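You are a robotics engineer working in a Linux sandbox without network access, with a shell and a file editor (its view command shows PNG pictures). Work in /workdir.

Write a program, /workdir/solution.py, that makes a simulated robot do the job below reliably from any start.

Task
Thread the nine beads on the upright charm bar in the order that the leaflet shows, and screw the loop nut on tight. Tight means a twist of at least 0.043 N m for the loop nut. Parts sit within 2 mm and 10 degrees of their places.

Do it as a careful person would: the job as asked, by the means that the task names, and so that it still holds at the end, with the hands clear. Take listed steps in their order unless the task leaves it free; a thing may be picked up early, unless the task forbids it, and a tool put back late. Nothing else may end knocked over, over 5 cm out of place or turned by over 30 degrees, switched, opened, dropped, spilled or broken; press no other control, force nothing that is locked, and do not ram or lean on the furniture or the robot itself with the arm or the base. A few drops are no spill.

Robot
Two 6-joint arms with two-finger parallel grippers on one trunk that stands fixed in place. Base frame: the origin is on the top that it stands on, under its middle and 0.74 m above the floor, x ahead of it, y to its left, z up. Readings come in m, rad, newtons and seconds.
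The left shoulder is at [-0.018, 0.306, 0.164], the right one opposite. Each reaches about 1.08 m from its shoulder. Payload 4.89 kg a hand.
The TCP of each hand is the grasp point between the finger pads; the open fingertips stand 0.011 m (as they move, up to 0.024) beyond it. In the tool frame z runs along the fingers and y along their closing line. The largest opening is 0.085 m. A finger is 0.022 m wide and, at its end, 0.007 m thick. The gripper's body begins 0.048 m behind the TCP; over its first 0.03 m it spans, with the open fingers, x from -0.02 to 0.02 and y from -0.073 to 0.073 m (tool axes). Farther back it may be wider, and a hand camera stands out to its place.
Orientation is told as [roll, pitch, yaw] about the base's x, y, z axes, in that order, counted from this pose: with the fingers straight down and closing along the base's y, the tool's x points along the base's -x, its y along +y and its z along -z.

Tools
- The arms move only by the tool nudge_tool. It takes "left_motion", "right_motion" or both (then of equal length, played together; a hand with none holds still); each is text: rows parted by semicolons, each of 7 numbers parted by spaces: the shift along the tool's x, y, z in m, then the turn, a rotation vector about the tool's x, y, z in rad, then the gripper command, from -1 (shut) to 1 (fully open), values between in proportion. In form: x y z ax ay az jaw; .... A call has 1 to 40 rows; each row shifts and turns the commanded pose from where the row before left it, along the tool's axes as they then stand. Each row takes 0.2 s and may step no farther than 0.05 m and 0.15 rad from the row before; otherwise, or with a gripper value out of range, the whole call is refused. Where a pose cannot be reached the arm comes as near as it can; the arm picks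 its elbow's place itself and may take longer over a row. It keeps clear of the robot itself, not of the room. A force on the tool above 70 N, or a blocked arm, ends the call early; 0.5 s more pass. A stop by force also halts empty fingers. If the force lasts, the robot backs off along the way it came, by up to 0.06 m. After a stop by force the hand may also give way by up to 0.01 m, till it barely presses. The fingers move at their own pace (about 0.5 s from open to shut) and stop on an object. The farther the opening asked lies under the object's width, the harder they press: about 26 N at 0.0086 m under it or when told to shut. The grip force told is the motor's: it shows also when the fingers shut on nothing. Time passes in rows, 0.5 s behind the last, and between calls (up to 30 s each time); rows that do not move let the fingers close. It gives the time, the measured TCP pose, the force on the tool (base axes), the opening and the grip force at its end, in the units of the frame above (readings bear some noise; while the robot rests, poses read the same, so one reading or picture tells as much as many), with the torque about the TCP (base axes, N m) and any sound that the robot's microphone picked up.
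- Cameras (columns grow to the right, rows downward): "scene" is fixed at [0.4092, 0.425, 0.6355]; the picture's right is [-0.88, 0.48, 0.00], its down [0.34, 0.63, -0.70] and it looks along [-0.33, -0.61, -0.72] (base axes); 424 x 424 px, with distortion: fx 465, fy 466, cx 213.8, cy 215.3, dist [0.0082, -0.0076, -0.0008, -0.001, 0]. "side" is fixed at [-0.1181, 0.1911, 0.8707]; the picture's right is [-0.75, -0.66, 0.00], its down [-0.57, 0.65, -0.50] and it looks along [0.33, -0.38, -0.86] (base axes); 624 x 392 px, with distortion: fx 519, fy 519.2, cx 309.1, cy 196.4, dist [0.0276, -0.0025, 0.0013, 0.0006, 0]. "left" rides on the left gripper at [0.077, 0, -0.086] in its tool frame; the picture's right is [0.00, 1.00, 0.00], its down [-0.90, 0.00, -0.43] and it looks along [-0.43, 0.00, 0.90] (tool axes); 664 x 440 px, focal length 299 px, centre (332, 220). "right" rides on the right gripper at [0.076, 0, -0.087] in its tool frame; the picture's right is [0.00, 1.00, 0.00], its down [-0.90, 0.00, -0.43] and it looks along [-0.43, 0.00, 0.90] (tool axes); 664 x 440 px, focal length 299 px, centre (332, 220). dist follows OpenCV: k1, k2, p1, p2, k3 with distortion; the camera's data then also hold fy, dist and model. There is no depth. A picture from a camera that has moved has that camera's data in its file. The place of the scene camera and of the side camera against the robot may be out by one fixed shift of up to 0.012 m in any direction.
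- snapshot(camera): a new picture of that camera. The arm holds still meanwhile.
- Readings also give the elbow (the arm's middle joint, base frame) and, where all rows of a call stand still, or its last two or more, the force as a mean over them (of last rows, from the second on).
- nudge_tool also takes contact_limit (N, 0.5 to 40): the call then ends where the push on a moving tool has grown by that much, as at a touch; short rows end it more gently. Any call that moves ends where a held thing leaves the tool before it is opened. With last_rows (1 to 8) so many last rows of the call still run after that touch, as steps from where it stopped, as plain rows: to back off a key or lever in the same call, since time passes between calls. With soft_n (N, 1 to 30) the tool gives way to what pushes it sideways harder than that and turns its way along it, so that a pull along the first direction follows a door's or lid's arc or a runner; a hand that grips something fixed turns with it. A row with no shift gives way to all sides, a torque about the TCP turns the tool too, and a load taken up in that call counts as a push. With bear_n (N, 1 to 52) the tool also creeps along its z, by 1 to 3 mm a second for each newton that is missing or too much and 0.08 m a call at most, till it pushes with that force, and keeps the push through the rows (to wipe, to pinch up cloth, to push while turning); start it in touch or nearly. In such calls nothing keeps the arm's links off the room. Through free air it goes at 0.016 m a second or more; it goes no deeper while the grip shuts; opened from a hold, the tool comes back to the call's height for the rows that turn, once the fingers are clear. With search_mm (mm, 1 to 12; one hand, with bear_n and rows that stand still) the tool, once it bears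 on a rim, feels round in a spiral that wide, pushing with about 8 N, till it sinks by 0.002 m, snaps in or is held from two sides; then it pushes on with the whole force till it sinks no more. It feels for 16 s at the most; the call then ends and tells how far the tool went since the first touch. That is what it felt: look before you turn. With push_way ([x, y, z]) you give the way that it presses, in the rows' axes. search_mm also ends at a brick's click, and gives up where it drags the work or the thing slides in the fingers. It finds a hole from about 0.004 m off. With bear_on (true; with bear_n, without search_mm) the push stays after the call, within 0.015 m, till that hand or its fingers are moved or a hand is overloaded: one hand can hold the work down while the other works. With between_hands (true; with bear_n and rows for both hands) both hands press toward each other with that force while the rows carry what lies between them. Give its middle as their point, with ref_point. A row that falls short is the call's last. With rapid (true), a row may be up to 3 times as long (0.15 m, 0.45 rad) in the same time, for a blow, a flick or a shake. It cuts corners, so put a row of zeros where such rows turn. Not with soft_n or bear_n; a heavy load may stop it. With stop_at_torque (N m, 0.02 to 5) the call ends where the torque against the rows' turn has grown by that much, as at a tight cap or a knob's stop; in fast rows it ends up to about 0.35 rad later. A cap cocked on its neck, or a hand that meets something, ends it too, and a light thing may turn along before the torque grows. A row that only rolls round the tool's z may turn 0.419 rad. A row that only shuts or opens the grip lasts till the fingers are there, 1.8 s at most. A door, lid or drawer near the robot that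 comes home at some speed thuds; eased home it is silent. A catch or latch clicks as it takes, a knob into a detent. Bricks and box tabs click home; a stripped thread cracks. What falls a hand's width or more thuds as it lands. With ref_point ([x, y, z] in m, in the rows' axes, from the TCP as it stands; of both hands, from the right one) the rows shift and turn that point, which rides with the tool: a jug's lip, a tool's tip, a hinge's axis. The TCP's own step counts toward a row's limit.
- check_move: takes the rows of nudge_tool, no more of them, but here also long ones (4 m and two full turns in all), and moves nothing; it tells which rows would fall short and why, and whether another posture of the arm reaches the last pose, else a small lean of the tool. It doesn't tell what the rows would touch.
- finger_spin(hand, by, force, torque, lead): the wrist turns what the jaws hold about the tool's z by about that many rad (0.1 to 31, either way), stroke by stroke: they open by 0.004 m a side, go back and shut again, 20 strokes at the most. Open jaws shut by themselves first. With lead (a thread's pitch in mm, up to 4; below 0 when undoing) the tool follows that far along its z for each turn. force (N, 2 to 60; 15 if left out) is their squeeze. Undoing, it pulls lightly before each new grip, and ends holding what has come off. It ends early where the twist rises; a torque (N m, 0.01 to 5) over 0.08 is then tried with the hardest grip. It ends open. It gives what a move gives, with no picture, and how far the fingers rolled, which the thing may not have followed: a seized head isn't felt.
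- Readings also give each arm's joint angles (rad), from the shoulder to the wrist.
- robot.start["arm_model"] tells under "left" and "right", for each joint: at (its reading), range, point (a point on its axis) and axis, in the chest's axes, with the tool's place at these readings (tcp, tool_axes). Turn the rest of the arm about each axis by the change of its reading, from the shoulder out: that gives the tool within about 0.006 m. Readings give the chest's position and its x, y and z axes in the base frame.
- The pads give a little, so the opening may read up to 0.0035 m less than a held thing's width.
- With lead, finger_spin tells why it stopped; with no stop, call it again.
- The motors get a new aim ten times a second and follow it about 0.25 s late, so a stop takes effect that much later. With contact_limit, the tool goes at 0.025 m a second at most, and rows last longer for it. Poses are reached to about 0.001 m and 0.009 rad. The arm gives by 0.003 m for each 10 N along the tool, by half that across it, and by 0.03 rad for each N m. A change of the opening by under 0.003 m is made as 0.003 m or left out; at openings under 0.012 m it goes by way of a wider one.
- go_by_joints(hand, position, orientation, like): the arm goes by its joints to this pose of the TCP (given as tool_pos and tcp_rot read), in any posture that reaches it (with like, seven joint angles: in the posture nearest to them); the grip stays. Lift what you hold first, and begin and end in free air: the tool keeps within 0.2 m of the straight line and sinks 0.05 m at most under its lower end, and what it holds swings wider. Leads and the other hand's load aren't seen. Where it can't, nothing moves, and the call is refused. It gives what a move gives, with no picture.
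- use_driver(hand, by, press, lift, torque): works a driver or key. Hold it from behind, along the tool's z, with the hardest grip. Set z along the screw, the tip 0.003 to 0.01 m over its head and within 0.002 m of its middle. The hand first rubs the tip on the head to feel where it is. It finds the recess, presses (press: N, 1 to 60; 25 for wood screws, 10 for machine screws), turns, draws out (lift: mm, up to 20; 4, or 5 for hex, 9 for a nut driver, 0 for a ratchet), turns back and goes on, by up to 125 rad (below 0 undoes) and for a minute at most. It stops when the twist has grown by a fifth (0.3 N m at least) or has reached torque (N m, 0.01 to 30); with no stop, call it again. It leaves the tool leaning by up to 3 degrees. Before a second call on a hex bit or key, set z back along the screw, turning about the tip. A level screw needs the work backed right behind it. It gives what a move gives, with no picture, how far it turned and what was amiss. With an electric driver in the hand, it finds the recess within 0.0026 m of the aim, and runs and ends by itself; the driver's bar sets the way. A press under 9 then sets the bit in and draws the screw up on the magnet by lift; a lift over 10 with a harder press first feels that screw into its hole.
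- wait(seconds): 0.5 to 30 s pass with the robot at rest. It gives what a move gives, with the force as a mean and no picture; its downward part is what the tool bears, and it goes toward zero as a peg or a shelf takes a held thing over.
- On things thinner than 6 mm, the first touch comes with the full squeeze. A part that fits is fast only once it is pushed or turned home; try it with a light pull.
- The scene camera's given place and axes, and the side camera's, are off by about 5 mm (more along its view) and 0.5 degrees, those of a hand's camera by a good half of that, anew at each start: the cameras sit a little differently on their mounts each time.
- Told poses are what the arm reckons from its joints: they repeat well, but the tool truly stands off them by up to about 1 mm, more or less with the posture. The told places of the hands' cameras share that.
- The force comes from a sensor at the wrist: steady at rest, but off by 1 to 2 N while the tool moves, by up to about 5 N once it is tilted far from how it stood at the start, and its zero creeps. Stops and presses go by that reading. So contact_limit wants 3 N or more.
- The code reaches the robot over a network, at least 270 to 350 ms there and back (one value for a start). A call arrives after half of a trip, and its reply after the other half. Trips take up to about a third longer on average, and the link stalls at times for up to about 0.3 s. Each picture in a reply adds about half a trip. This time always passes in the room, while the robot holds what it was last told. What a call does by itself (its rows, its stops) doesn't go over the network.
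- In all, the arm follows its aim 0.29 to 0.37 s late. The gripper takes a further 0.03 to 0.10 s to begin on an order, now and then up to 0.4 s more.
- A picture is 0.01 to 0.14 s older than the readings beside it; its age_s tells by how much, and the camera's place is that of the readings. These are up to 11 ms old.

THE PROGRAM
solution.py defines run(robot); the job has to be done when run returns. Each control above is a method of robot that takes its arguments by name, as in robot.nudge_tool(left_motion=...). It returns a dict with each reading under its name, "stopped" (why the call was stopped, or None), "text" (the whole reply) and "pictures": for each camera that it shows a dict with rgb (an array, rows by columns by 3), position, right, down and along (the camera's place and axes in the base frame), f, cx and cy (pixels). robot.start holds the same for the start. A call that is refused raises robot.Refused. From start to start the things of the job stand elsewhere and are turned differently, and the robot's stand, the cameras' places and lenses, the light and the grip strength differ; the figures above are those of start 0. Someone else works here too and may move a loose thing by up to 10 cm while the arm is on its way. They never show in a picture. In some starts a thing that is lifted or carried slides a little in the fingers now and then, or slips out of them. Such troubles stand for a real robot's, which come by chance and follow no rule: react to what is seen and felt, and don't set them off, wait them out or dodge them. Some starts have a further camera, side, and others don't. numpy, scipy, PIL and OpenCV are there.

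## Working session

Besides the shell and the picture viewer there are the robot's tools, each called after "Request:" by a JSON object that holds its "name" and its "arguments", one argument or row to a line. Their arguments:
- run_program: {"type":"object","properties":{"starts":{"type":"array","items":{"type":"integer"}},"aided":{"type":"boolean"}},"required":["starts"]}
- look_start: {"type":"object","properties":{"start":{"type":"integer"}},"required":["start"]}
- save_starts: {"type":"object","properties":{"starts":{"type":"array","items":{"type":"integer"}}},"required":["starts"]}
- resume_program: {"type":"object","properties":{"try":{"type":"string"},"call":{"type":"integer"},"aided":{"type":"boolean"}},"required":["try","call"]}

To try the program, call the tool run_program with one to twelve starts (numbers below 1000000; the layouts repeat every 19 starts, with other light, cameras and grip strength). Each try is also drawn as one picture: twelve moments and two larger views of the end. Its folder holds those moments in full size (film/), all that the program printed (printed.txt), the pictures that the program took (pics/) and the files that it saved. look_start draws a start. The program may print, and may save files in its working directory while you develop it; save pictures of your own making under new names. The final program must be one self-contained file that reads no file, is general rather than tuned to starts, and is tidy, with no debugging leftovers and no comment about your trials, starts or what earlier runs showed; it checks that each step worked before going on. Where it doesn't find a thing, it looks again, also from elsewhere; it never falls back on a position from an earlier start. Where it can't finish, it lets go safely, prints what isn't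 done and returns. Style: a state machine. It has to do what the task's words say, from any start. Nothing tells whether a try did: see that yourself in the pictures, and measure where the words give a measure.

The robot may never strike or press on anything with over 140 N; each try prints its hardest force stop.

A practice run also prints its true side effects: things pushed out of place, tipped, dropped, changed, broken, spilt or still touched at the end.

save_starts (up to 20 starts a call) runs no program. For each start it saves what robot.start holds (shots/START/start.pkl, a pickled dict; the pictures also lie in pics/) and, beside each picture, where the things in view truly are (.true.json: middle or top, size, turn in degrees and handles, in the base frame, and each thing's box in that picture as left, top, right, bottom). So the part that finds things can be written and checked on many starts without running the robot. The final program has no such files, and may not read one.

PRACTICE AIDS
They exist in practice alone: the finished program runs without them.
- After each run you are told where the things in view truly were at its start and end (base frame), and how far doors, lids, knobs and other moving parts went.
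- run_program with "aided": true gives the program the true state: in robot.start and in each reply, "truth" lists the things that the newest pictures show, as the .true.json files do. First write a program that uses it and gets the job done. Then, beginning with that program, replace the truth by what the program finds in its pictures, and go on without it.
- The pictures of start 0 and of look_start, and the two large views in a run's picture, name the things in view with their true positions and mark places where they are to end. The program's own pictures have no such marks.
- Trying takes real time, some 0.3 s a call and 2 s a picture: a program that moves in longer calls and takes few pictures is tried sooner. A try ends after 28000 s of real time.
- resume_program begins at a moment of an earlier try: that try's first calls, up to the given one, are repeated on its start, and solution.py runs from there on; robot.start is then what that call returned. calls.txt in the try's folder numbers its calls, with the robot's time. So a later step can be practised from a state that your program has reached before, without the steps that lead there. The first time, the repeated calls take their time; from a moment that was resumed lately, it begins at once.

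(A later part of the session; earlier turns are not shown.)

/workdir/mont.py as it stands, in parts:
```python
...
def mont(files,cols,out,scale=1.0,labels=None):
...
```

```bash
cd /workdir; ls; ls runs; cat dev/base.py dev/common.py dev/e7.py
```

```text
cal1.py
dev
fing.py
lg.py
mont.py
ov.py
pics
runs
shots
solution.py
start0
view
002_start0
003_start0
004_start0
005_start0
006_start0
007_start0
008_start0
009_start1
009_start13
009_start26
009_start3
009_start6
009_start9
import numpy as np, cv2, pickle, time
from scipy.spatial.transform import Rotation as Rot
R0=np.diag([-1.,1,-1])
def rpy2R(r): return Rot.from_euler('xyz',r).as_matrix()@R0
class Arm:
    def __init__(s,robot,side,box):
        s.r=robot; s.side=side; s.box=box; s.jaw=1.0
    @property
    def last(s): return s.box[0]
    @property
    def p(s): return np.array(s.last[s.side+'_tool_pos'])
    @property
    def R(s): return rpy2R(s.last[s.side+'_tcp_rot'])
    def rows(s,p,R=None,jaw=None,step=0.04,astep=0.14,p0=None,Rs=None):
        p0=s.p if p0 is None else p0; Rs=s.R if Rs is None else Rs
        R=Rs if R is None else R
        if jaw is not None: s.jaw=jaw
        d=np.array(p)-p0; rv=Rot.from_matrix(Rs.T@R).as_rotvec()
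        n=max(1,int(np.ceil(max(np.linalg.norm(d)/step,np.linalg.norm(rv)/astep))))
        out=[]
        for i in range(n):
            Ri=Rs@Rot.from_rotvec(rv*i/n).as_matrix()
            out.append([*(Ri.T@d/n),*(rv/n),s.jaw])
        return out
    def send(s,rows,**k):
        t=';'.join(' '.join('%.6f'%v for v in r) for r in rows)
        s.box[0]=s.r.nudge_tool(**{s.side+'_motion':t},**k)
        return s.last
    def go(s,p,R=None,jaw=None,step=0.04,astep=0.14,**k):
        rows=s.rows(p,R,jaw,step,astep)
        while rows:
            r=s.send(rows[:40],**k); rows=rows[40:]
            if r['stopped']: break
        if r["stopped"] and "as much as was asked" not in r["stopped"] or "out of reach" in r["text"]: print("GO",np.round(p,4),s.p,extra(r))
        return r
LOG=[]
def snap(robot,box,cam,tag=''):
    r=robot.snapshot(camera=cam)
    LOG.append((tag,cam,r,box[0])); return r['pictures'][cam]
def dump(name='log.pkl'):
    pickle.dump(LOG,open(name,'wb'))
def park(robot,box):
    L=Arm(robot,'left',box); R=Arm(robot,'right',box)
    c=np.array([0.06,-0.42]); 
    R.go([*R.p[:2],0.42])
    d=R.p[:2]-c; a0=np.arctan2(d[1],d[0]); r0=np.linalg.norm(d); a1=-2.3
    rows=[]; p=R.p; Rr=R.R
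    n=int(abs(a1-a0)/0.07)+1
    for i in range(1,n+1):
        a=a0+(a1-a0)*i/n; r=r0+(0.5-r0)*i/n
        q=np.array([c[0]+r*np.cos(a),c[1]+r*np.sin(a),0.42]); Q=rpy2R([0,0,a-a0])
        rows+=R.rows(q,Q,p0=p,Rs=Rr,step=0.049); p=q; Rr=Q
    r=R.send(rows)
    L.go([*L.p[:2],0.38])
def J(w): return w/0.0425-1
def txt(rows): return ';'.join(' '.join('%.6f'%v for v in r) for r in rows)
KIND={('ribbed bead',0.016):'silver',('barrel bead',0.015):'black',('barrel bead',0.017):'teal',('ring bead',0.017):'gold',('drum bead',0.022):'red',('loop nut',0.014):'nut'}
DIM=dict(silver=(.016,.008),black=(.015,.013),teal=(.017,.012),gold=(.017,.008),red=(.022,.016),nut=(.014,.026))
def kind(t):
    for (n,d),k in KIND.items():
        if t['name']==n and abs(t['size'][0]-d)<0.0006: return k
def pose(yaw,lean): return Rot.from_euler('z',yaw).as_matrix()@rpy2R([0,lean,0])
def extra(r): return [l for l in r['text'].split('\n') if not l.startswith(('left_','right','chest','clock','left joints'))]
def run(robot):
  try: run2(robot)
  finally: dump()
def run2(robot):
    box=[robot.start]; L=Arm(robot,'left',box); R=Arm(robot,'right',box)
    park(robot,box)
    V=pose(0,0)
    def look(tag):
        snap(robot,box,'left',tag); return LOG[-1][2].get('truth')
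    def over():
        L.go([*L.p[:2],max(L.p[2],0.23)])
        L.go([0.27,-0.07,0.30],pose(0,0.3)); return look('over')
    def path(*ws,**k):
        rows=[];p=L.p;Q=L.R
        for q,Q2 in ws:
            rows+=L.rows(q,Q2,p0=p,Rs=Q); p=np.array(q);Q=Q2
        r=L.send(rows[:40],**k)
        if rows[40:] and not r['stopped']: r=L.send(rows[40:],**k)
        if extra(r): print('path',L.p,extra(r))
    L.go([0.27,-0.07,0.38],pose(0,0.3));T0=over()
    bar=[t for t in T0 if t['name']=='charm bar'][0]; tip=np.array(bar['centre'][:2]); print(bar)
    L.go([tip[0],-0.1,0.35],pose(0,-0.3)); look('leaflet')
    L.go([*tip,0.22],V); look('cal')
    for y in (1.2,-1.2):
        L.go([*tip,0.21],pose(y,0)); look('cal')
    stack=0.071; order=['silver','black','gold','teal','red','teal','gold','black','silver','nut']
    things=[t for t in T0 if kind(t)]
    L.jaw=J(0.036); off_t=np.zeros(2)
    for k in order:
      for attempt in range(3):
        c=[t for t in things if kind(t)==k and t['centre'][2]<0.03]
        if not c or attempt: 
            things=[t for t in over() if kind(t)]; c=[t for t in things if kind(t)==k and t['centre'][2]<0.03]
        if not c: print('NONE',k); return
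        things.remove(c[0])
        b=c[0]['centre']; print('=====',k,b,c[0]['tilt'],c[0]['yaw'],L.last['clock'])
        if c[0]['tilt']>20 and c[0]['tilt']<160: 
            path(([*L.p[:2],0.23],V),([b[0],b[1],0.23],V),([b[0],b[1],0.08],V)); look('lying'); return
        found=None
        for lean in (0,-0.15,0.15,-0.3,0.3):
            for yaw in (0,0.6,-0.6,1.2,-1.2,-1.8,-2.4):
                Q=pose(yaw,lean); cam=np.array([b[0],b[1],0.03])+Q@[0.077,0,-0.086]
                if np.linalg.norm(cam[:2]-tip)<0.06: continue
                rows=L.rows([b[0],b[1],0.23],Q,step=1,astep=1)+L.rows([b[0],b[1],0.02],Q,p0=np.array([b[0],b[1],0.23]),Rs=Q,step=0.07)
                r=robot.check_move(left_motion=txt(rows))
                if 'short' not in r['text']: found=(yaw,lean); break
            if found: break
        print('grasp',found)
        if not found: return
        Q=pose(*found); off=-Q[:,2]*0.02; L.jaw=J(0.036)
        path(([*L.p[:2],0.225],L.R),(np.array([b[0],b[1],0.205])+off,Q),(np.array([b[0],b[1],0.05])+off,Q)); T=look('pre '+k)
        c=[t for t in T if kind(t)==k and t['centre'][2]<0.03]
        c.sort(key=lambda t:np.linalg.norm(np.array(t['centre'])-b))
        if not c or np.linalg.norm(np.array(c[0]['centre'])-b)>0.002: print('MOVED',b,c); continue
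        byaw=c[0]['yaw']
        L.go(np.array([b[0],b[1],0.013])+off,Q)
        L.go(np.array([b[0],b[1],-0.002])+off,Q,contact_limit=3,step=0.002)
        zf=L.p[2]
        L.go(L.p+[0,0,0.002],Q); look('at '+k)
        L.go(L.p,Q,jaw=J(DIM[k][0]-0.01))
        print('HELD',L.last['left_width'],L.last['left_grasp_force'],[(t['centre']-L.p).round(4).tolist() for t in L.last['truth'] if kind(t)==k])
        if L.last['left_width']<DIM[k][0]-0.005: print('MISSED'); continue
        dz=L.p[2]-0.004-b[2]+DIM[k][1]/2+0.004
        yaw=0
        if k=='nut': yaw=(found[0]+np.radians(bar['yaw']-byaw)+np.pi/2)%np.pi-np.pi/2
        Q2=pose(yaw,found[1]); off=-Q2[:,2]*0.02
        path(([*L.p[:2],0.225],Q),([tip[0]+off[0],tip[1]+off[1],0.2+dz],Q2)); Q=Q2; T=look('above '+k)
        print('INHAND',L.last['left_width'],L.last['left_grasp_force'],[((t['centre']-L.p).round(4).tolist(),t['tilt'],t['yaw']) for t in T if kind(t)==k],[(t['centre'],t['tilt']) for t in T if t['name']=='charm bar'])
        if L.last['left_width']<DIM[k][0]-0.005: print('LOST'); continue
        tip=np.array([t for t in T if t['name']=='charm bar'][0]['centre'][:2])
        ok=False
        for d in [off_t,(0,0),(0,-2),(0,2),(2,0),(-2,0),(0,-3.5),(0,3.5),(2,2),(2,-2),(-2,2),(-2,-2)]:
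            q=tip+np.array(d)*1e-3+off[:2]
            L.go([*q,0.18+dz],Q)
            r=L.go([*q,0.168+dz],Q,contact_limit=3,step=0.002)
            print('TRY',d,L.p[2]-dz,r['stopped'] is not None)
            if k=='nut':
                L.go(L.p+[0,0,0.005],Q,step=0.002)
                z=[t['foot_top_z'] for t in L.last['truth'] if t['name']=='charm bar']; print('bar z',z)
                if z[0][0]>0.014: L.go(L.p-[0,0,0.008],Q,contact_limit=3,step=0.002); ok=True; break
            elif not r['stopped'] or L.p[2]<0.173+dz: ok=True; break
        if not ok: print('NOT IN'); return
        off_t=d
        if k!='nut':
            L.go([*q,max(0.134,stack+dz-0.004)],Q,contact_limit=4,step=0.005); print('bottom at',L.p[2]-dz,'expected',stack)
            L.go(L.p+[0,0,0.0005],Q,jaw=J(0.036))
            stack+=DIM[k][1]
            L.go([*L.p[:2],0.215],Q); T=look('after '+k)
        else:
            for i in range(3):
                r=robot.finger_spin(hand='left',by=31,force=20,torque=0.06,lead=0.7); box[0]=r
                print('SPIN',L.p,r['left_tcp_rot'],r['left_wrist_force'],r['left_wrist_torque'],r['left_width'],r['clock'],extra(r))
                if r['stopped']: break
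            L.jaw=J(0.036); L.go([*L.p[:2],0.235]); T=look('end');print([t for t in T if kind(t)=='nut' or t['name']=='charm bar'])
        break
```

```bash
cd /workdir; cat runs/009_start1/printed.txt | cut -c1-220 | head -120; cat lg.py mont.py
```

```text
{'name': 'charm bar', 'centre': [0.31, -0.092, 0.094], 'size': [0.045, 0.012, 0.163], 'yaw': -90.0, 'tilt': 1, 'foot_top_z': [0.012, 0.176]}
===== silver [0.272, 0.077, 0.008] 0 -79.0 29.3
grasp (0, 0)
path [0.2712 0.0783 0.0697] ['head pan, tilt: [-0.335, 1.101]']
HELD 0.0157 30.1 [[-0.0006, -0.0007, -0.02], [-0.0226, -0.3507, -0.02]]
path [ 0.3087 -0.0915  0.2251] ['head pan, tilt: [-0.335, 1.101]']
INHAND 0.0157 29.6 [([0.0003, -0.0005, -0.0201], 0, -79.0), ([-0.0587, -0.1825, -0.2171], 0, -111.0)] [([0.31, -0.092, 0.094], 1)]
TRY [0. 0.] 0.1675 False
bottom at 0.1106 expected 0.071
===== black [0.157, -0.239, 0.011] 0 -111.0 54.9
grasp (0, 0)
path [ 0.1563 -0.2391  0.0706] ['head pan, tilt: [-0.335, 1.101]']
HELD 0.0154 29.6 [[-0.0003, -0.0006, -0.0151], [0.1107, 0.0104, -0.0171]]
path [ 0.3109 -0.0912  0.2227] ['head pan, tilt: [-0.335, 1.101]']
INHAND 0.0154 29.1 [([0.0001, -0.0008, -0.0147], 3, -110.0), ([-0.0429, -0.1378, -0.2117], 0, -111.0)] [([0.31, -0.092, 0.094], 1)]
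TRY [0. 0.] 0.16849999999999998 False
bottom at 0.1107 expected 0.07899999999999999
===== gold [0.331, 0.039, 0.008] 0 -79.0 79.7
grasp (0, 0)
path [0.33   0.0395 0.0705] ['head pan, tilt: [-0.335, 1.101]']
MOVED [0.331, 0.039, 0.008] [{'name': 'ring bead', 'centre': [0.312, 0.063, 0.008], 'size': [0.017, 0.017, 0.008], 'yaw': -78.0, 'tilt': 0, 'foot_top_z': [0.004, 0.012]}, {'name': 'ring bead', 'centre': [0.204, -0.257, 0
===== gold [0.312, 0.063, 0.008] 0 -78.0 87.4
grasp (0, 0)
path [0.3096 0.0632 0.0708] ['head pan, tilt: [-0.335, 1.101]']
HELD 0.007 0.1 [[-0.0007, -0.0013, -0.0318], [-0.1087, -0.3203, -0.0318]]
MISSED
===== gold [0.312, 0.062, 0.008] 0 -78.0 101.7
grasp (0, 0)
path [0.3103 0.0607 0.069 ] ['head pan, tilt: [-0.335, 1.101]']
HELD 0.007 0.0 [[0.0008, 0.0017, -0.0293], [-0.1082, -0.3183, -0.0293]]
MISSED
===== teal [0.221, -0.212, 0.01] 0 -111.0 111.5
grasp (0, 0)
path [ 0.2217 -0.2124  0.0705] ['head pan, tilt: [-0.335, 1.101]']
HELD 0.0173 35.2 [[0.0002, -0.0013, -0.018], [0.0132, 0.2317, -0.018]]
path [ 0.3102 -0.0928  0.2247] ['head pan, tilt: [-0.335, 1.101]']
INHAND 0.0173 34.4 [([-0.0002, -0.0002, -0.0177], 3, -111.0), ([-0.0762, 0.1128, -0.2147], 0, -79.0)] [([0.31, -0.092, 0.094], 1)]
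TRY [0. 0.] 0.1681 False
bottom at 0.11050000000000001 expected 0.09199999999999998
===== red [0.224, 0.067, 0.012] 0 -79.0 137.8
grasp (0, 0)
path [0.2232 0.0665 0.0703] ['head pan, tilt: [-0.335, 1.101]']
HELD 0.0218 33.9 [[0.0, -0.0008, -0.0166]]
path [ 0.3115 -0.0925  0.2238] ['head pan, tilt: [-0.335, 1.101]']
INHAND 0.0218 33.4 [([-0.0005, -0.0005, -0.0158], 1, -79.0)] [([0.31, -0.092, 0.094], 1)]
TRY [0. 0.] 0.16879999999999998 False
bottom at 0.10860000000000002 expected 0.10399999999999998
===== teal [0.233, 0.02, 0.01] 0 -79.0 162.4
grasp (0, 0)
path [0.2333 0.0189 0.0698] ['head pan, tilt: [-0.335, 1.101]']
HELD 0.0166 32.0 [[0.0772, -0.1131, 0.0699], [0.0012, -0.0011, -0.0171]]
path [ 0.3101 -0.0925  0.2239] ['head pan, tilt: [-0.335, 1.101]']
INHAND 0.0166 31.4 [([-0.0001, -0.0005, -0.1259], 2, -109.0), ([0.0009, -0.0005, -0.0179], 2, -78.0)] [([0.31, -0.092, 0.094], 2)]
TRY [0. 0.] 0.1744 True
TRY (0, 0) 0.1684 False
bottom at 0.11939999999999999 expected 0.11999999999999998
===== gold [0.204, -0.257, 0.008] 0 -111.0 189.8
grasp (0, 0)
path [ 0.2038 -0.2569  0.0701] ['head pan, tilt: [-0.335, 1.101]']
HELD 0.0166 30.2 [[0.1088, 0.3202, -0.0199], [-0.0002, -0.0008, -0.0199]]
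path [ 0.3107 -0.0916  0.2233] ['head pan, tilt: [-0.335, 1.101]']
INHAND 0.0166 29.5 [([0.0023, 0.1546, -0.2153], 0, -78.0), ([0.0003, -0.0004, -0.0203], 1, -111.0)] [([0.31, -0.092, 0.094], 2)]
TRY (0, 0) 0.17529999999999998 True
TRY (0, 0) 0.16749999999999998 False
bottom at 0.1315 expected 0.13199999999999998
===== black [0.268, -0.229, 0.011] 0 -111.0 216.0
grasp (0, 0)
path [ 0.2685 -0.2297  0.0698] ['head pan, tilt: [-0.335, 1.101]']
HELD 0.0147 31.9 [[0.042, 0.1359, 0.0569], [0.0, -0.0011, -0.0171]]
path [ 0.3107 -0.0917  0.2229] ['head pan, tilt: [-0.335, 1.101]']
INHAND 0.0147 32.9 [([-0.0007, -0.0013, -0.1379], 2, -107.0), ([-0.0007, -0.0003, -0.0179], 1, -111.0)] [([0.31, -0.092, 0.094], 2)]
TRY (0, 0) 0.17559999999999998 True
TRY (0, 0) 0.17559999999999998 True
TRY (0, -2) 0.1679 False
bottom at 0.13999999999999999 expected 0.13999999999999999
===== silver [0.251, -0.274, 0.008] 0 -111.0 245.8
grasp (0, 0)
path [ 0.2507 -0.2748  0.0706] ['head pan, tilt: [-0.335, 1.101]']
HELD 0.016 34.7 [[0.0587, 0.1818, 0.047], [-0.0003, -0.0012, -0.02]]
path [ 0.3091 -0.0926  0.2251] ['head pan, tilt: [-0.335, 1.101]']
INHAND 0.016 34.9 [([0.0009, 0.0006, -0.1501], 3, -77.0), ([-0.0001, -0.0004, -0.0201], 1, -111.0)] [([0.31, -0.092, 0.094], 3)]
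TRY (0, -2) 0.1679 False
bottom at 0.15230000000000002 expected 0.153
===== nut [0.174, -0.194, 0.017] 0 -86.0 269.5
grasp (0, 0)
path [ 0.1735 -0.1939  0.0697] ['head pan, tilt: [-0.335, 1.101]']
HELD 0.0141 37.4 [[0.0001, -0.0006, -0.0108]]
path [ 0.309  -0.0913  0.2241] ['head pan, tilt: [-0.335, 1.101]']
INHAND 0.0141 37.5 [([0.0, -0.0007, -0.0111], 0, -89.0)] [([0.31, -0.092, 0.094], 3)]
TRY (0, -2) 0.17450000000000002 True
bar z [[0.016, 0.181]]
SPIN [ 0.3086 -0.0938  0.1962] [0.004, -0.012, 2.726] [-0.7, -1.1, 0.6] [0.18, -0.08, 0.01] 0.0221 354.1 ['head pan, tilt: [-0.335, 1.101]', 'fingers rolled: 19.199', 'strokes: 7']
SPIN [ 0.3103 -0.0941  0.194 ] [0.003, -0.016, 2.728] [0.6, -0.7, 0.1] [0.12, 0.08, 0.0] 0.0221 415.8 ['head pan, tilt: [-0.335, 1.101]', 'fingers rolled: 15.708', 'strokes: 6']
SPIN [ 0.3109 -0.0934  0.193 ] [-0.016, -0.009, -2.428] [0.0, -0.6, -0.6] [0.1, 0.01, -0.01] 0.0218 440.1 ['head pan, tilt: [-0.335, 1.101]', 'fingers rolled: 2.304', 'strokes: 3', 'stopped: the twist at the wrist rose t
[{'name': 'loop nut', 'centre': [0.31, -0.095, 0.183], 'size': [0.014, 0.014, 0.026], 'yaw': -87.0, 'tilt': 2, 'foot_top_z': [0.17, 0.196]}, {'name': 'charm bar', 'centre': [0.31, -0.092, 0.094], 'size': [0.045, 0.012, 0
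import pickle,cv2,numpy as np,sys,glob
from mont import mont
def load(n):
    d=glob.glob('runs/%03d_*'%n)[0]
    return pickle.load(open(d+'/log.pkl','rb'))
def img(e): return np.ascontiguousarray(e[2]['pictures'][e[1]]['rgb'][:,:,::-1])
def crops(n,pref,x,y,w,h,s,cols,out='view/a.png'):
    Lg=load(n); es=[(i,e) for i,e in enumerate(Lg) if e[0].startswith(pref)]
    mont([cv2.resize(img(e)[y-h//2:y+h//2,x-w//2:x+w//2],None,fx=s,fy=s,interpolation=cv2.INTER_CUBIC) for i,e in es],cols,out,1,['%d %s'%(i,e[0]) for i,e in es])
import cv2,sys,numpy as np
def mont(files,cols,out,scale=1.0,labels=None):
    ims=[cv2.imread(f) if isinstance(f,str) else f for f in files]
    ims=[cv2.resize(i,None,fx=scale,fy=scale,interpolation=cv2.INTER_AREA if scale<1 else cv2.INTER_CUBIC) for i in ims]
    h=max(i.shape[0] for i in ims); w=max(i.shape[1] for i in ims)
    rows=(len(ims)+cols-1)//cols
    M=np.zeros((rows*h,cols*w,3),np.uint8)
    for k,i in enumerate(ims):
        r,c=divmod(k,cols); M[r*h:r*h+i.shape[0],c*w:c*w+i.shape[1]]=i
        if labels: cv2.putText(M,str(labels[k]),(c*w+3,r*h+14),0,0.5,(0,255,255),1)
    cv2.imwrite(out,M)
if __name__=='__main__':
    mont(sys.argv[4:],int(sys.argv[2]),sys.argv[1],float(sys.argv[3]),[f.split('/')[-3][-6:]+'/'+f.split('/')[-1][:-4] if f.count('/')>=2 else f for f in sys.argv[4:]])
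```

```bash
cd /workdir; cat runs/009_start9/printed.txt | grep -v '^path' | cut -c1-250 | head -80; ls runs/009_start9 runs/009_start9/pics | head -30
```

```text
{'name': 'charm bar', 'centre': [0.26, -0.042, 0.094], 'size': [0.045, 0.012, 0.163], 'yaw': -90.0, 'tilt': 1, 'foot_top_z': [0.012, 0.176]}
===== silver [0.27, 0.12, 0.008] 0 -79.0 29.6
grasp (0, 0)
HELD 0.0157 21.1 [[-0.0005, -0.0002, -0.0211], [0.0645, -0.3552, -0.0211]]
INHAND 0.0157 21.2 [([-0.0001, -0.0002, -0.0203], 2, -79.0), ([0.0759, -0.1922, -0.2163], 0, -99.0)] [([0.26, -0.042, 0.094], 1)]
TRY [0. 0.] 0.16729999999999998 False
bottom at 0.10910000000000002 expected 0.071
===== black [0.236, -0.22, 0.011] 0 -99.0 54.5
grasp (0, 0)
HELD 0.0148 25.2 [[0.0004, -0.0002, -0.0181], [0.1064, 0.0318, -0.0181]]
INHAND 0.0148 25.4 [([0.0005, -0.0004, -0.0183], 1, -99.0), ([0.0815, -0.1464, -0.2133], 0, -99.0)] [([0.26, -0.042, 0.094], 1)]
TRY [0. 0.] 0.16729999999999998 False
bottom at 0.11009999999999999 expected 0.07899999999999999
===== gold [0.329, 0.082, 0.008] 0 -79.0 78.6
grasp (0, 0)
HELD 0.0168 25.3 [[-0.0001, 0.0003, -0.0211], [-0.0431, -0.3087, -0.0211]]
INHAND 0.0168 25.5 [([-0.0001, 0.0007, -0.021], 0, -79.0), ([0.0269, -0.1853, -0.217], 0, -99.0)] [([0.26, -0.042, 0.094], 1)]
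TRY [0. 0.] 0.1669 False
bottom at 0.1093 expected 0.09199999999999998
===== teal [0.293, -0.18, 0.01] 0 -99.0 101.2
grasp (0, 0)
HELD 0.0168 20.6 [[-0.0004, 0.0005, -0.019], [-0.0624, 0.2425, -0.019]]
INHAND 0.0168 21.0 [([-0.0007, -0.0004, -0.019], 1, -99.0), ([-0.0287, 0.1036, -0.214], 0, -79.0)] [([0.26, -0.042, 0.094], 1)]
TRY [0. 0.] 0.1684 False
bottom at 0.10800000000000001 expected 0.09999999999999998
===== red [0.221, 0.11, 0.012] 0 -79.0 123.7
grasp (0, 0)
MOVED [0.221, 0.11, 0.012] [{'name': 'drum bead', 'centre': [0.298, 0.102, 0.012], 'size': [0.022, 0.022, 0.016], 'yaw': -69.0, 'tilt': 0, 'foot_top_z': [0.004, 0.02]}]
===== red [0.311, 0.101, 0.012] 0 -69.0 131.8
grasp (0, 0)
HELD 0.0221 22.4 [[-0.0004, 0.0, -0.0169]]
INHAND 0.0221 22.0 [([-0.0002, 0.0008, -0.0172], 1, -69.0)] [([0.26, -0.042, 0.094], 1)]
TRY [0. 0.] 0.1681 False
bottom at 0.11149999999999999 expected 0.11199999999999997
===== teal [0.231, 0.063, 0.01] 0 -79.0 156.2
grasp (0, 0)
HELD 0.0168 21.3 [[0.0293, -0.1047, 0.077], [0.0003, 0.0003, -0.019]]
INHAND 0.0168 22.5 [([0.0011, 0.0002, -0.1192], 1, -101.0), ([0.0011, -0.0008, -0.0192], 1, -78.0)] [([0.26, -0.042, 0.094], 1)]
TRY [0. 0.] 0.16720000000000002 False
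bottom at 0.1278 expected 0.12799999999999997
===== gold [0.286, -0.227, 0.008] 0 -99.0 178.3
grasp (0, 0)
HELD 0.0168 25.7 [[-0.0264, 0.1849, 0.0671], [-0.0004, -0.0001, -0.0209]]
INHAND 0.0168 26.1 [([-0.0005, -0.0009, -0.1287], 1, -79.0), ([-0.0005, -0.0009, -0.0207], 0, -100.0)] [([0.26, -0.042, 0.094], 1)]
TRY [0. 0.] 0.16849999999999998 False
bottom at 0.13949999999999999 expected 0.13999999999999999
===== black [0.342, -0.188, 0.011] 0 -99.0 201.5
grasp (0, 0)
HELD 0.0148 20.9 [[-0.0818, 0.1457, 0.0559], [0.0002, -0.0003, -0.0181]]
INHAND 0.0148 21.2 [([0.0013, 0.0005, -0.1392], 1, -101.0), ([0.0013, -0.0005, -0.0182], 1, -98.0)] [([0.26, -0.042, 0.094], 1)]
TRY [0. 0.] 0.1681 False
bottom at 0.1478 expected 0.148
===== silver [0.335, -0.235, 0.008] 0 -99.0 224.4
grasp (0, 0)
HELD 0.016 22.9 [[-0.0751, 0.1928, 0.046], [-0.0001, -0.0002, -0.021]]
INHAND 0.016 22.9 [([0.0008, -0.0011, -0.1485], 1, -78.0), ([0.0008, -0.0001, -0.0205], 2, -99.0)] [([0.26, -0.042, 0.094], 1)]
TRY [0. 0.] 0.1681 False
bottom at 0.15990000000000001 expected 0.161
===== nut [0.244, -0.172, 0.017] 0 -74.0 247.2
grasp (0, 0)
HELD 0.014 23.3 [[0.0, -0.0005, -0.0121]]
INHAND 0.014 22.7 [([0.0, 0.0, -0.0115], 2, -90.0)] [([0.26, -0.042, 0.094], 1)]
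TRY [0. 0.] 0.17429999999999998 True
bar z [[0.016, 0.18]]
SPIN [ 0.2601 -0.0418  0.1965] [-0.005, -0.018, 2.676] [-1.3, 0.2, 0.0] [-0.04, -0.19, -0.03] 0.0221 328.1 ['fingers rolled: 19.024', 'strokes: 7']
SPIN [ 0.2594 -0.0431  0.1946] [-0.016, -0.001, -2.477] [-0.8, 0.6, 0.4] [-0.09, -0.1, -0.03] 0.0221 404.1 ['fingers rolled: 17.925', 'strokes: 8', 'stopped: the twist at the wrist rose to the torque asked for']
[{'name': 'loop nut', 'centre': [0.26, -0.044, 0.183], 'size': [0.014, 0.014, 0.026], 'yaw': -89.0, 'tilt': 1, 'foot_top_z': [0.17, 0.196]}, {'name': 'charm bar', 'centre': [0.26, -0.042, 0.094], 'size': [0.045, 0.012, 0.163], 'yaw': -89.0, 'tilt': 1
runs/009_start9:
calls.txt
film
film.png
log.pkl
pics
printed.txt
solution.py

runs/009_start9/pics:
000_left.json
000_left.png
000_right.json
000_right.png
000_scene.json
000_scene.png
000_side.json
000_side.png
009_left.json
009_left.png
011_left.json
011_left.png
014_left.json
014_left.png
016_left.json
016_left.png
019_left.json
019_left.png
022_left.json
022_left.png
```

```bash
cd /workdir; cat > lg.py <<'EOF'
import pickle,cv2,numpy as np,sys,glob
from mont import mont
def load(n,s=None):
    d=glob.glob('runs/%03d_start%s'%(n,'*' if s is None else s))[0]
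    return pickle.load(open(d+'/log.pkl','rb'))
def img(e): return np.ascontiguousarray(e[2]['pictures'][e[1]]['rgb'][:,:,::-1])
def crops(n,pref,x,y,w,h,s,cols,out='view/a.png',st=None):
    Lg=load(n,st); es=[(i,e) for i,e in enumerate(Lg) if e[0].startswith(pref)]
    mont([cv2.resize(img(e)[y-h//2:y+h//2,x-w//2:x+w//2],None,fx=s,fy=s,interpolation=cv2.INTER_CUBIC) for i,e in es],cols,out,1,['%d %s'%(i,e[0]) for i,e in es])
EOF
python3 -c "
from lg import *
ims=[];lab=[]
for s in (1,3,6,9,13,26):
    L=load(9,s); e=[e for e in L if e[0]=='over'][0]; ims.append(img(e)); lab.append(s)
mont(ims,2,'view/a.png',1,lab)
"; nproc; free -g; python3 -c "import cv2,scipy,numpy;print(cv2.__version__,scipy.__version__,numpy.__version__)"
```

```text
2
               total        used        free      shared  buff/cache   available
Mem:               3           0           3           0           0           3
Swap:              0           0           0
4.12.0 1.16.1 2.3.5
```

View /workdir/view/a.png

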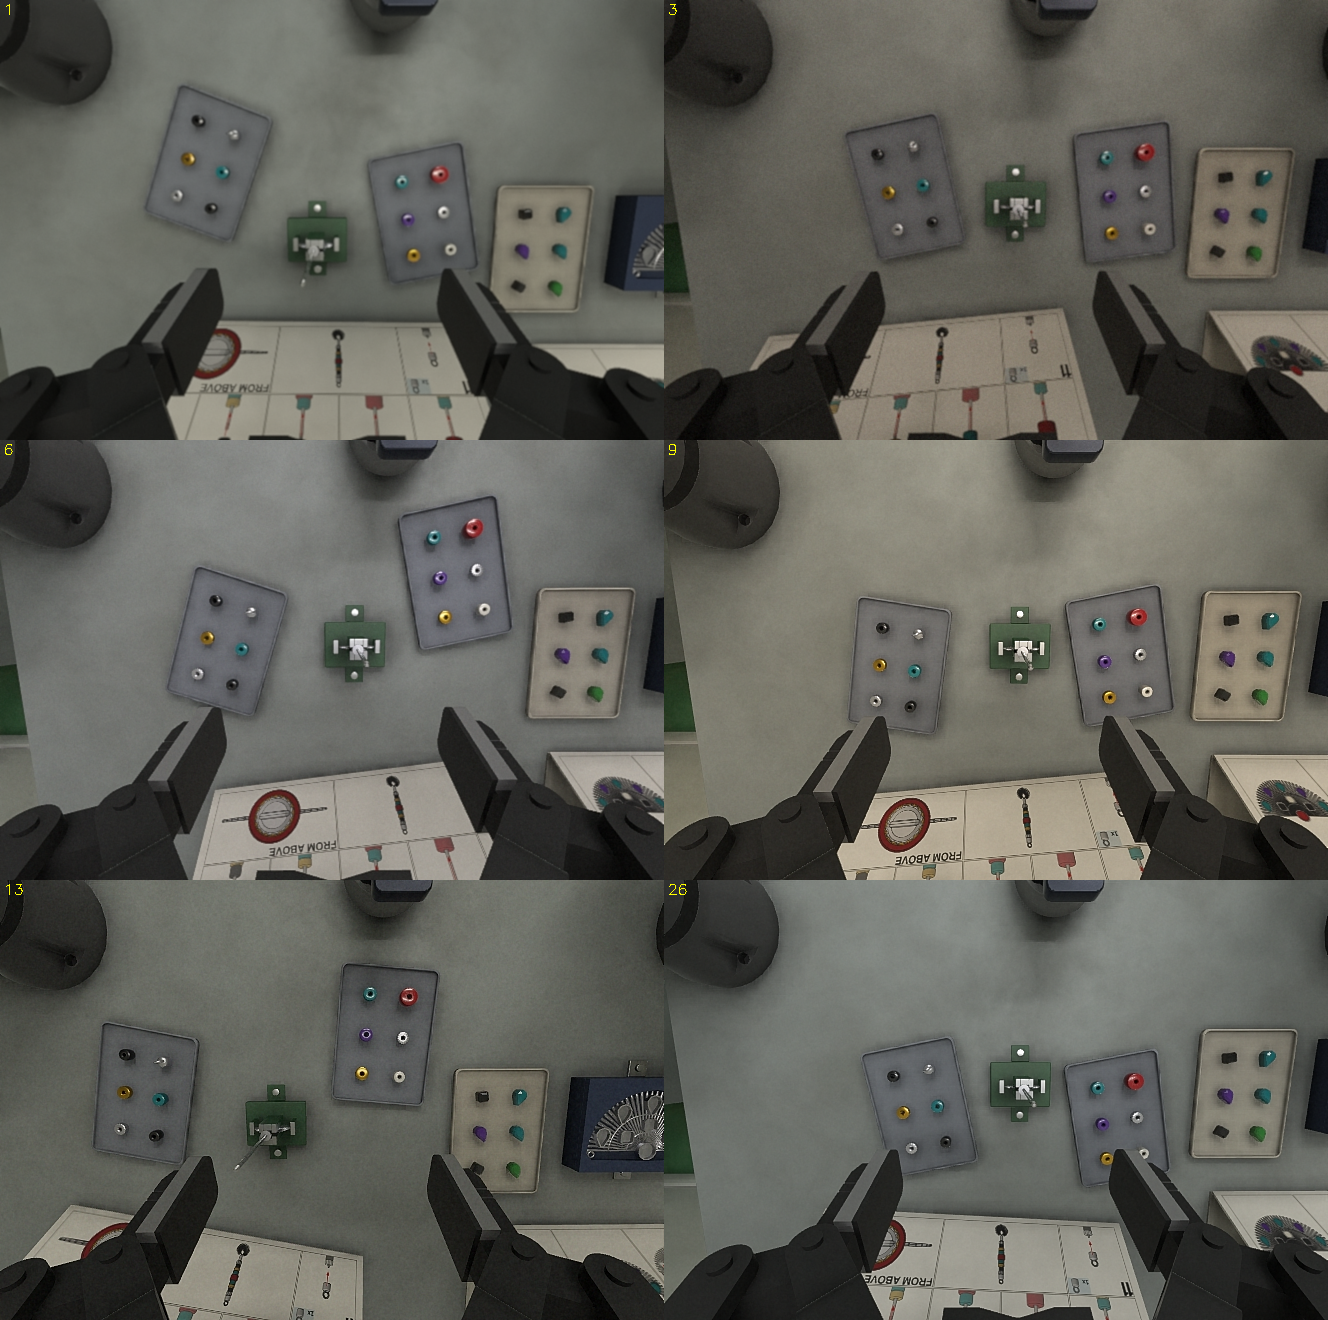

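```bash
cd /workdir; python3 -c "
from lg import *
ims=[];lab=[]
for s in (1,3,6,9,13,26):
    L=load(9,s)
    for i,e in enumerate(L):
        if e[0] in ('pre silver','pre black','pre gold','pre teal','pre red','pre nut') and (s,e[0]) not in lab:
            ims.append(cv2.resize(img(e)[190:330,262:402],None,fx=1.6,fy=1.6,interpolation=cv2.INTER_CUBIC)); lab.append((s,e[0]))
mont(ims,6,'view/a.png',1,lab)
ims=[];lab=[]
for s in (1,3,6,9,13,26):
    L=load(9,s)
    for i,e in enumerate(L):
        if e[0] in ('above silver','above black','above gold','above teal','above red','above nut') and (s,e[0]) not in lab:
            ims.append(cv2.resize(img(e)[170:340,262:402],None,fx=1.5,fy=1.5,interpolation=cv2.INTER_CUBIC)); lab.append((s,e[0]))
mont(ims,6,'view/b.png',1,lab)
"
```

```text
(no output)
```

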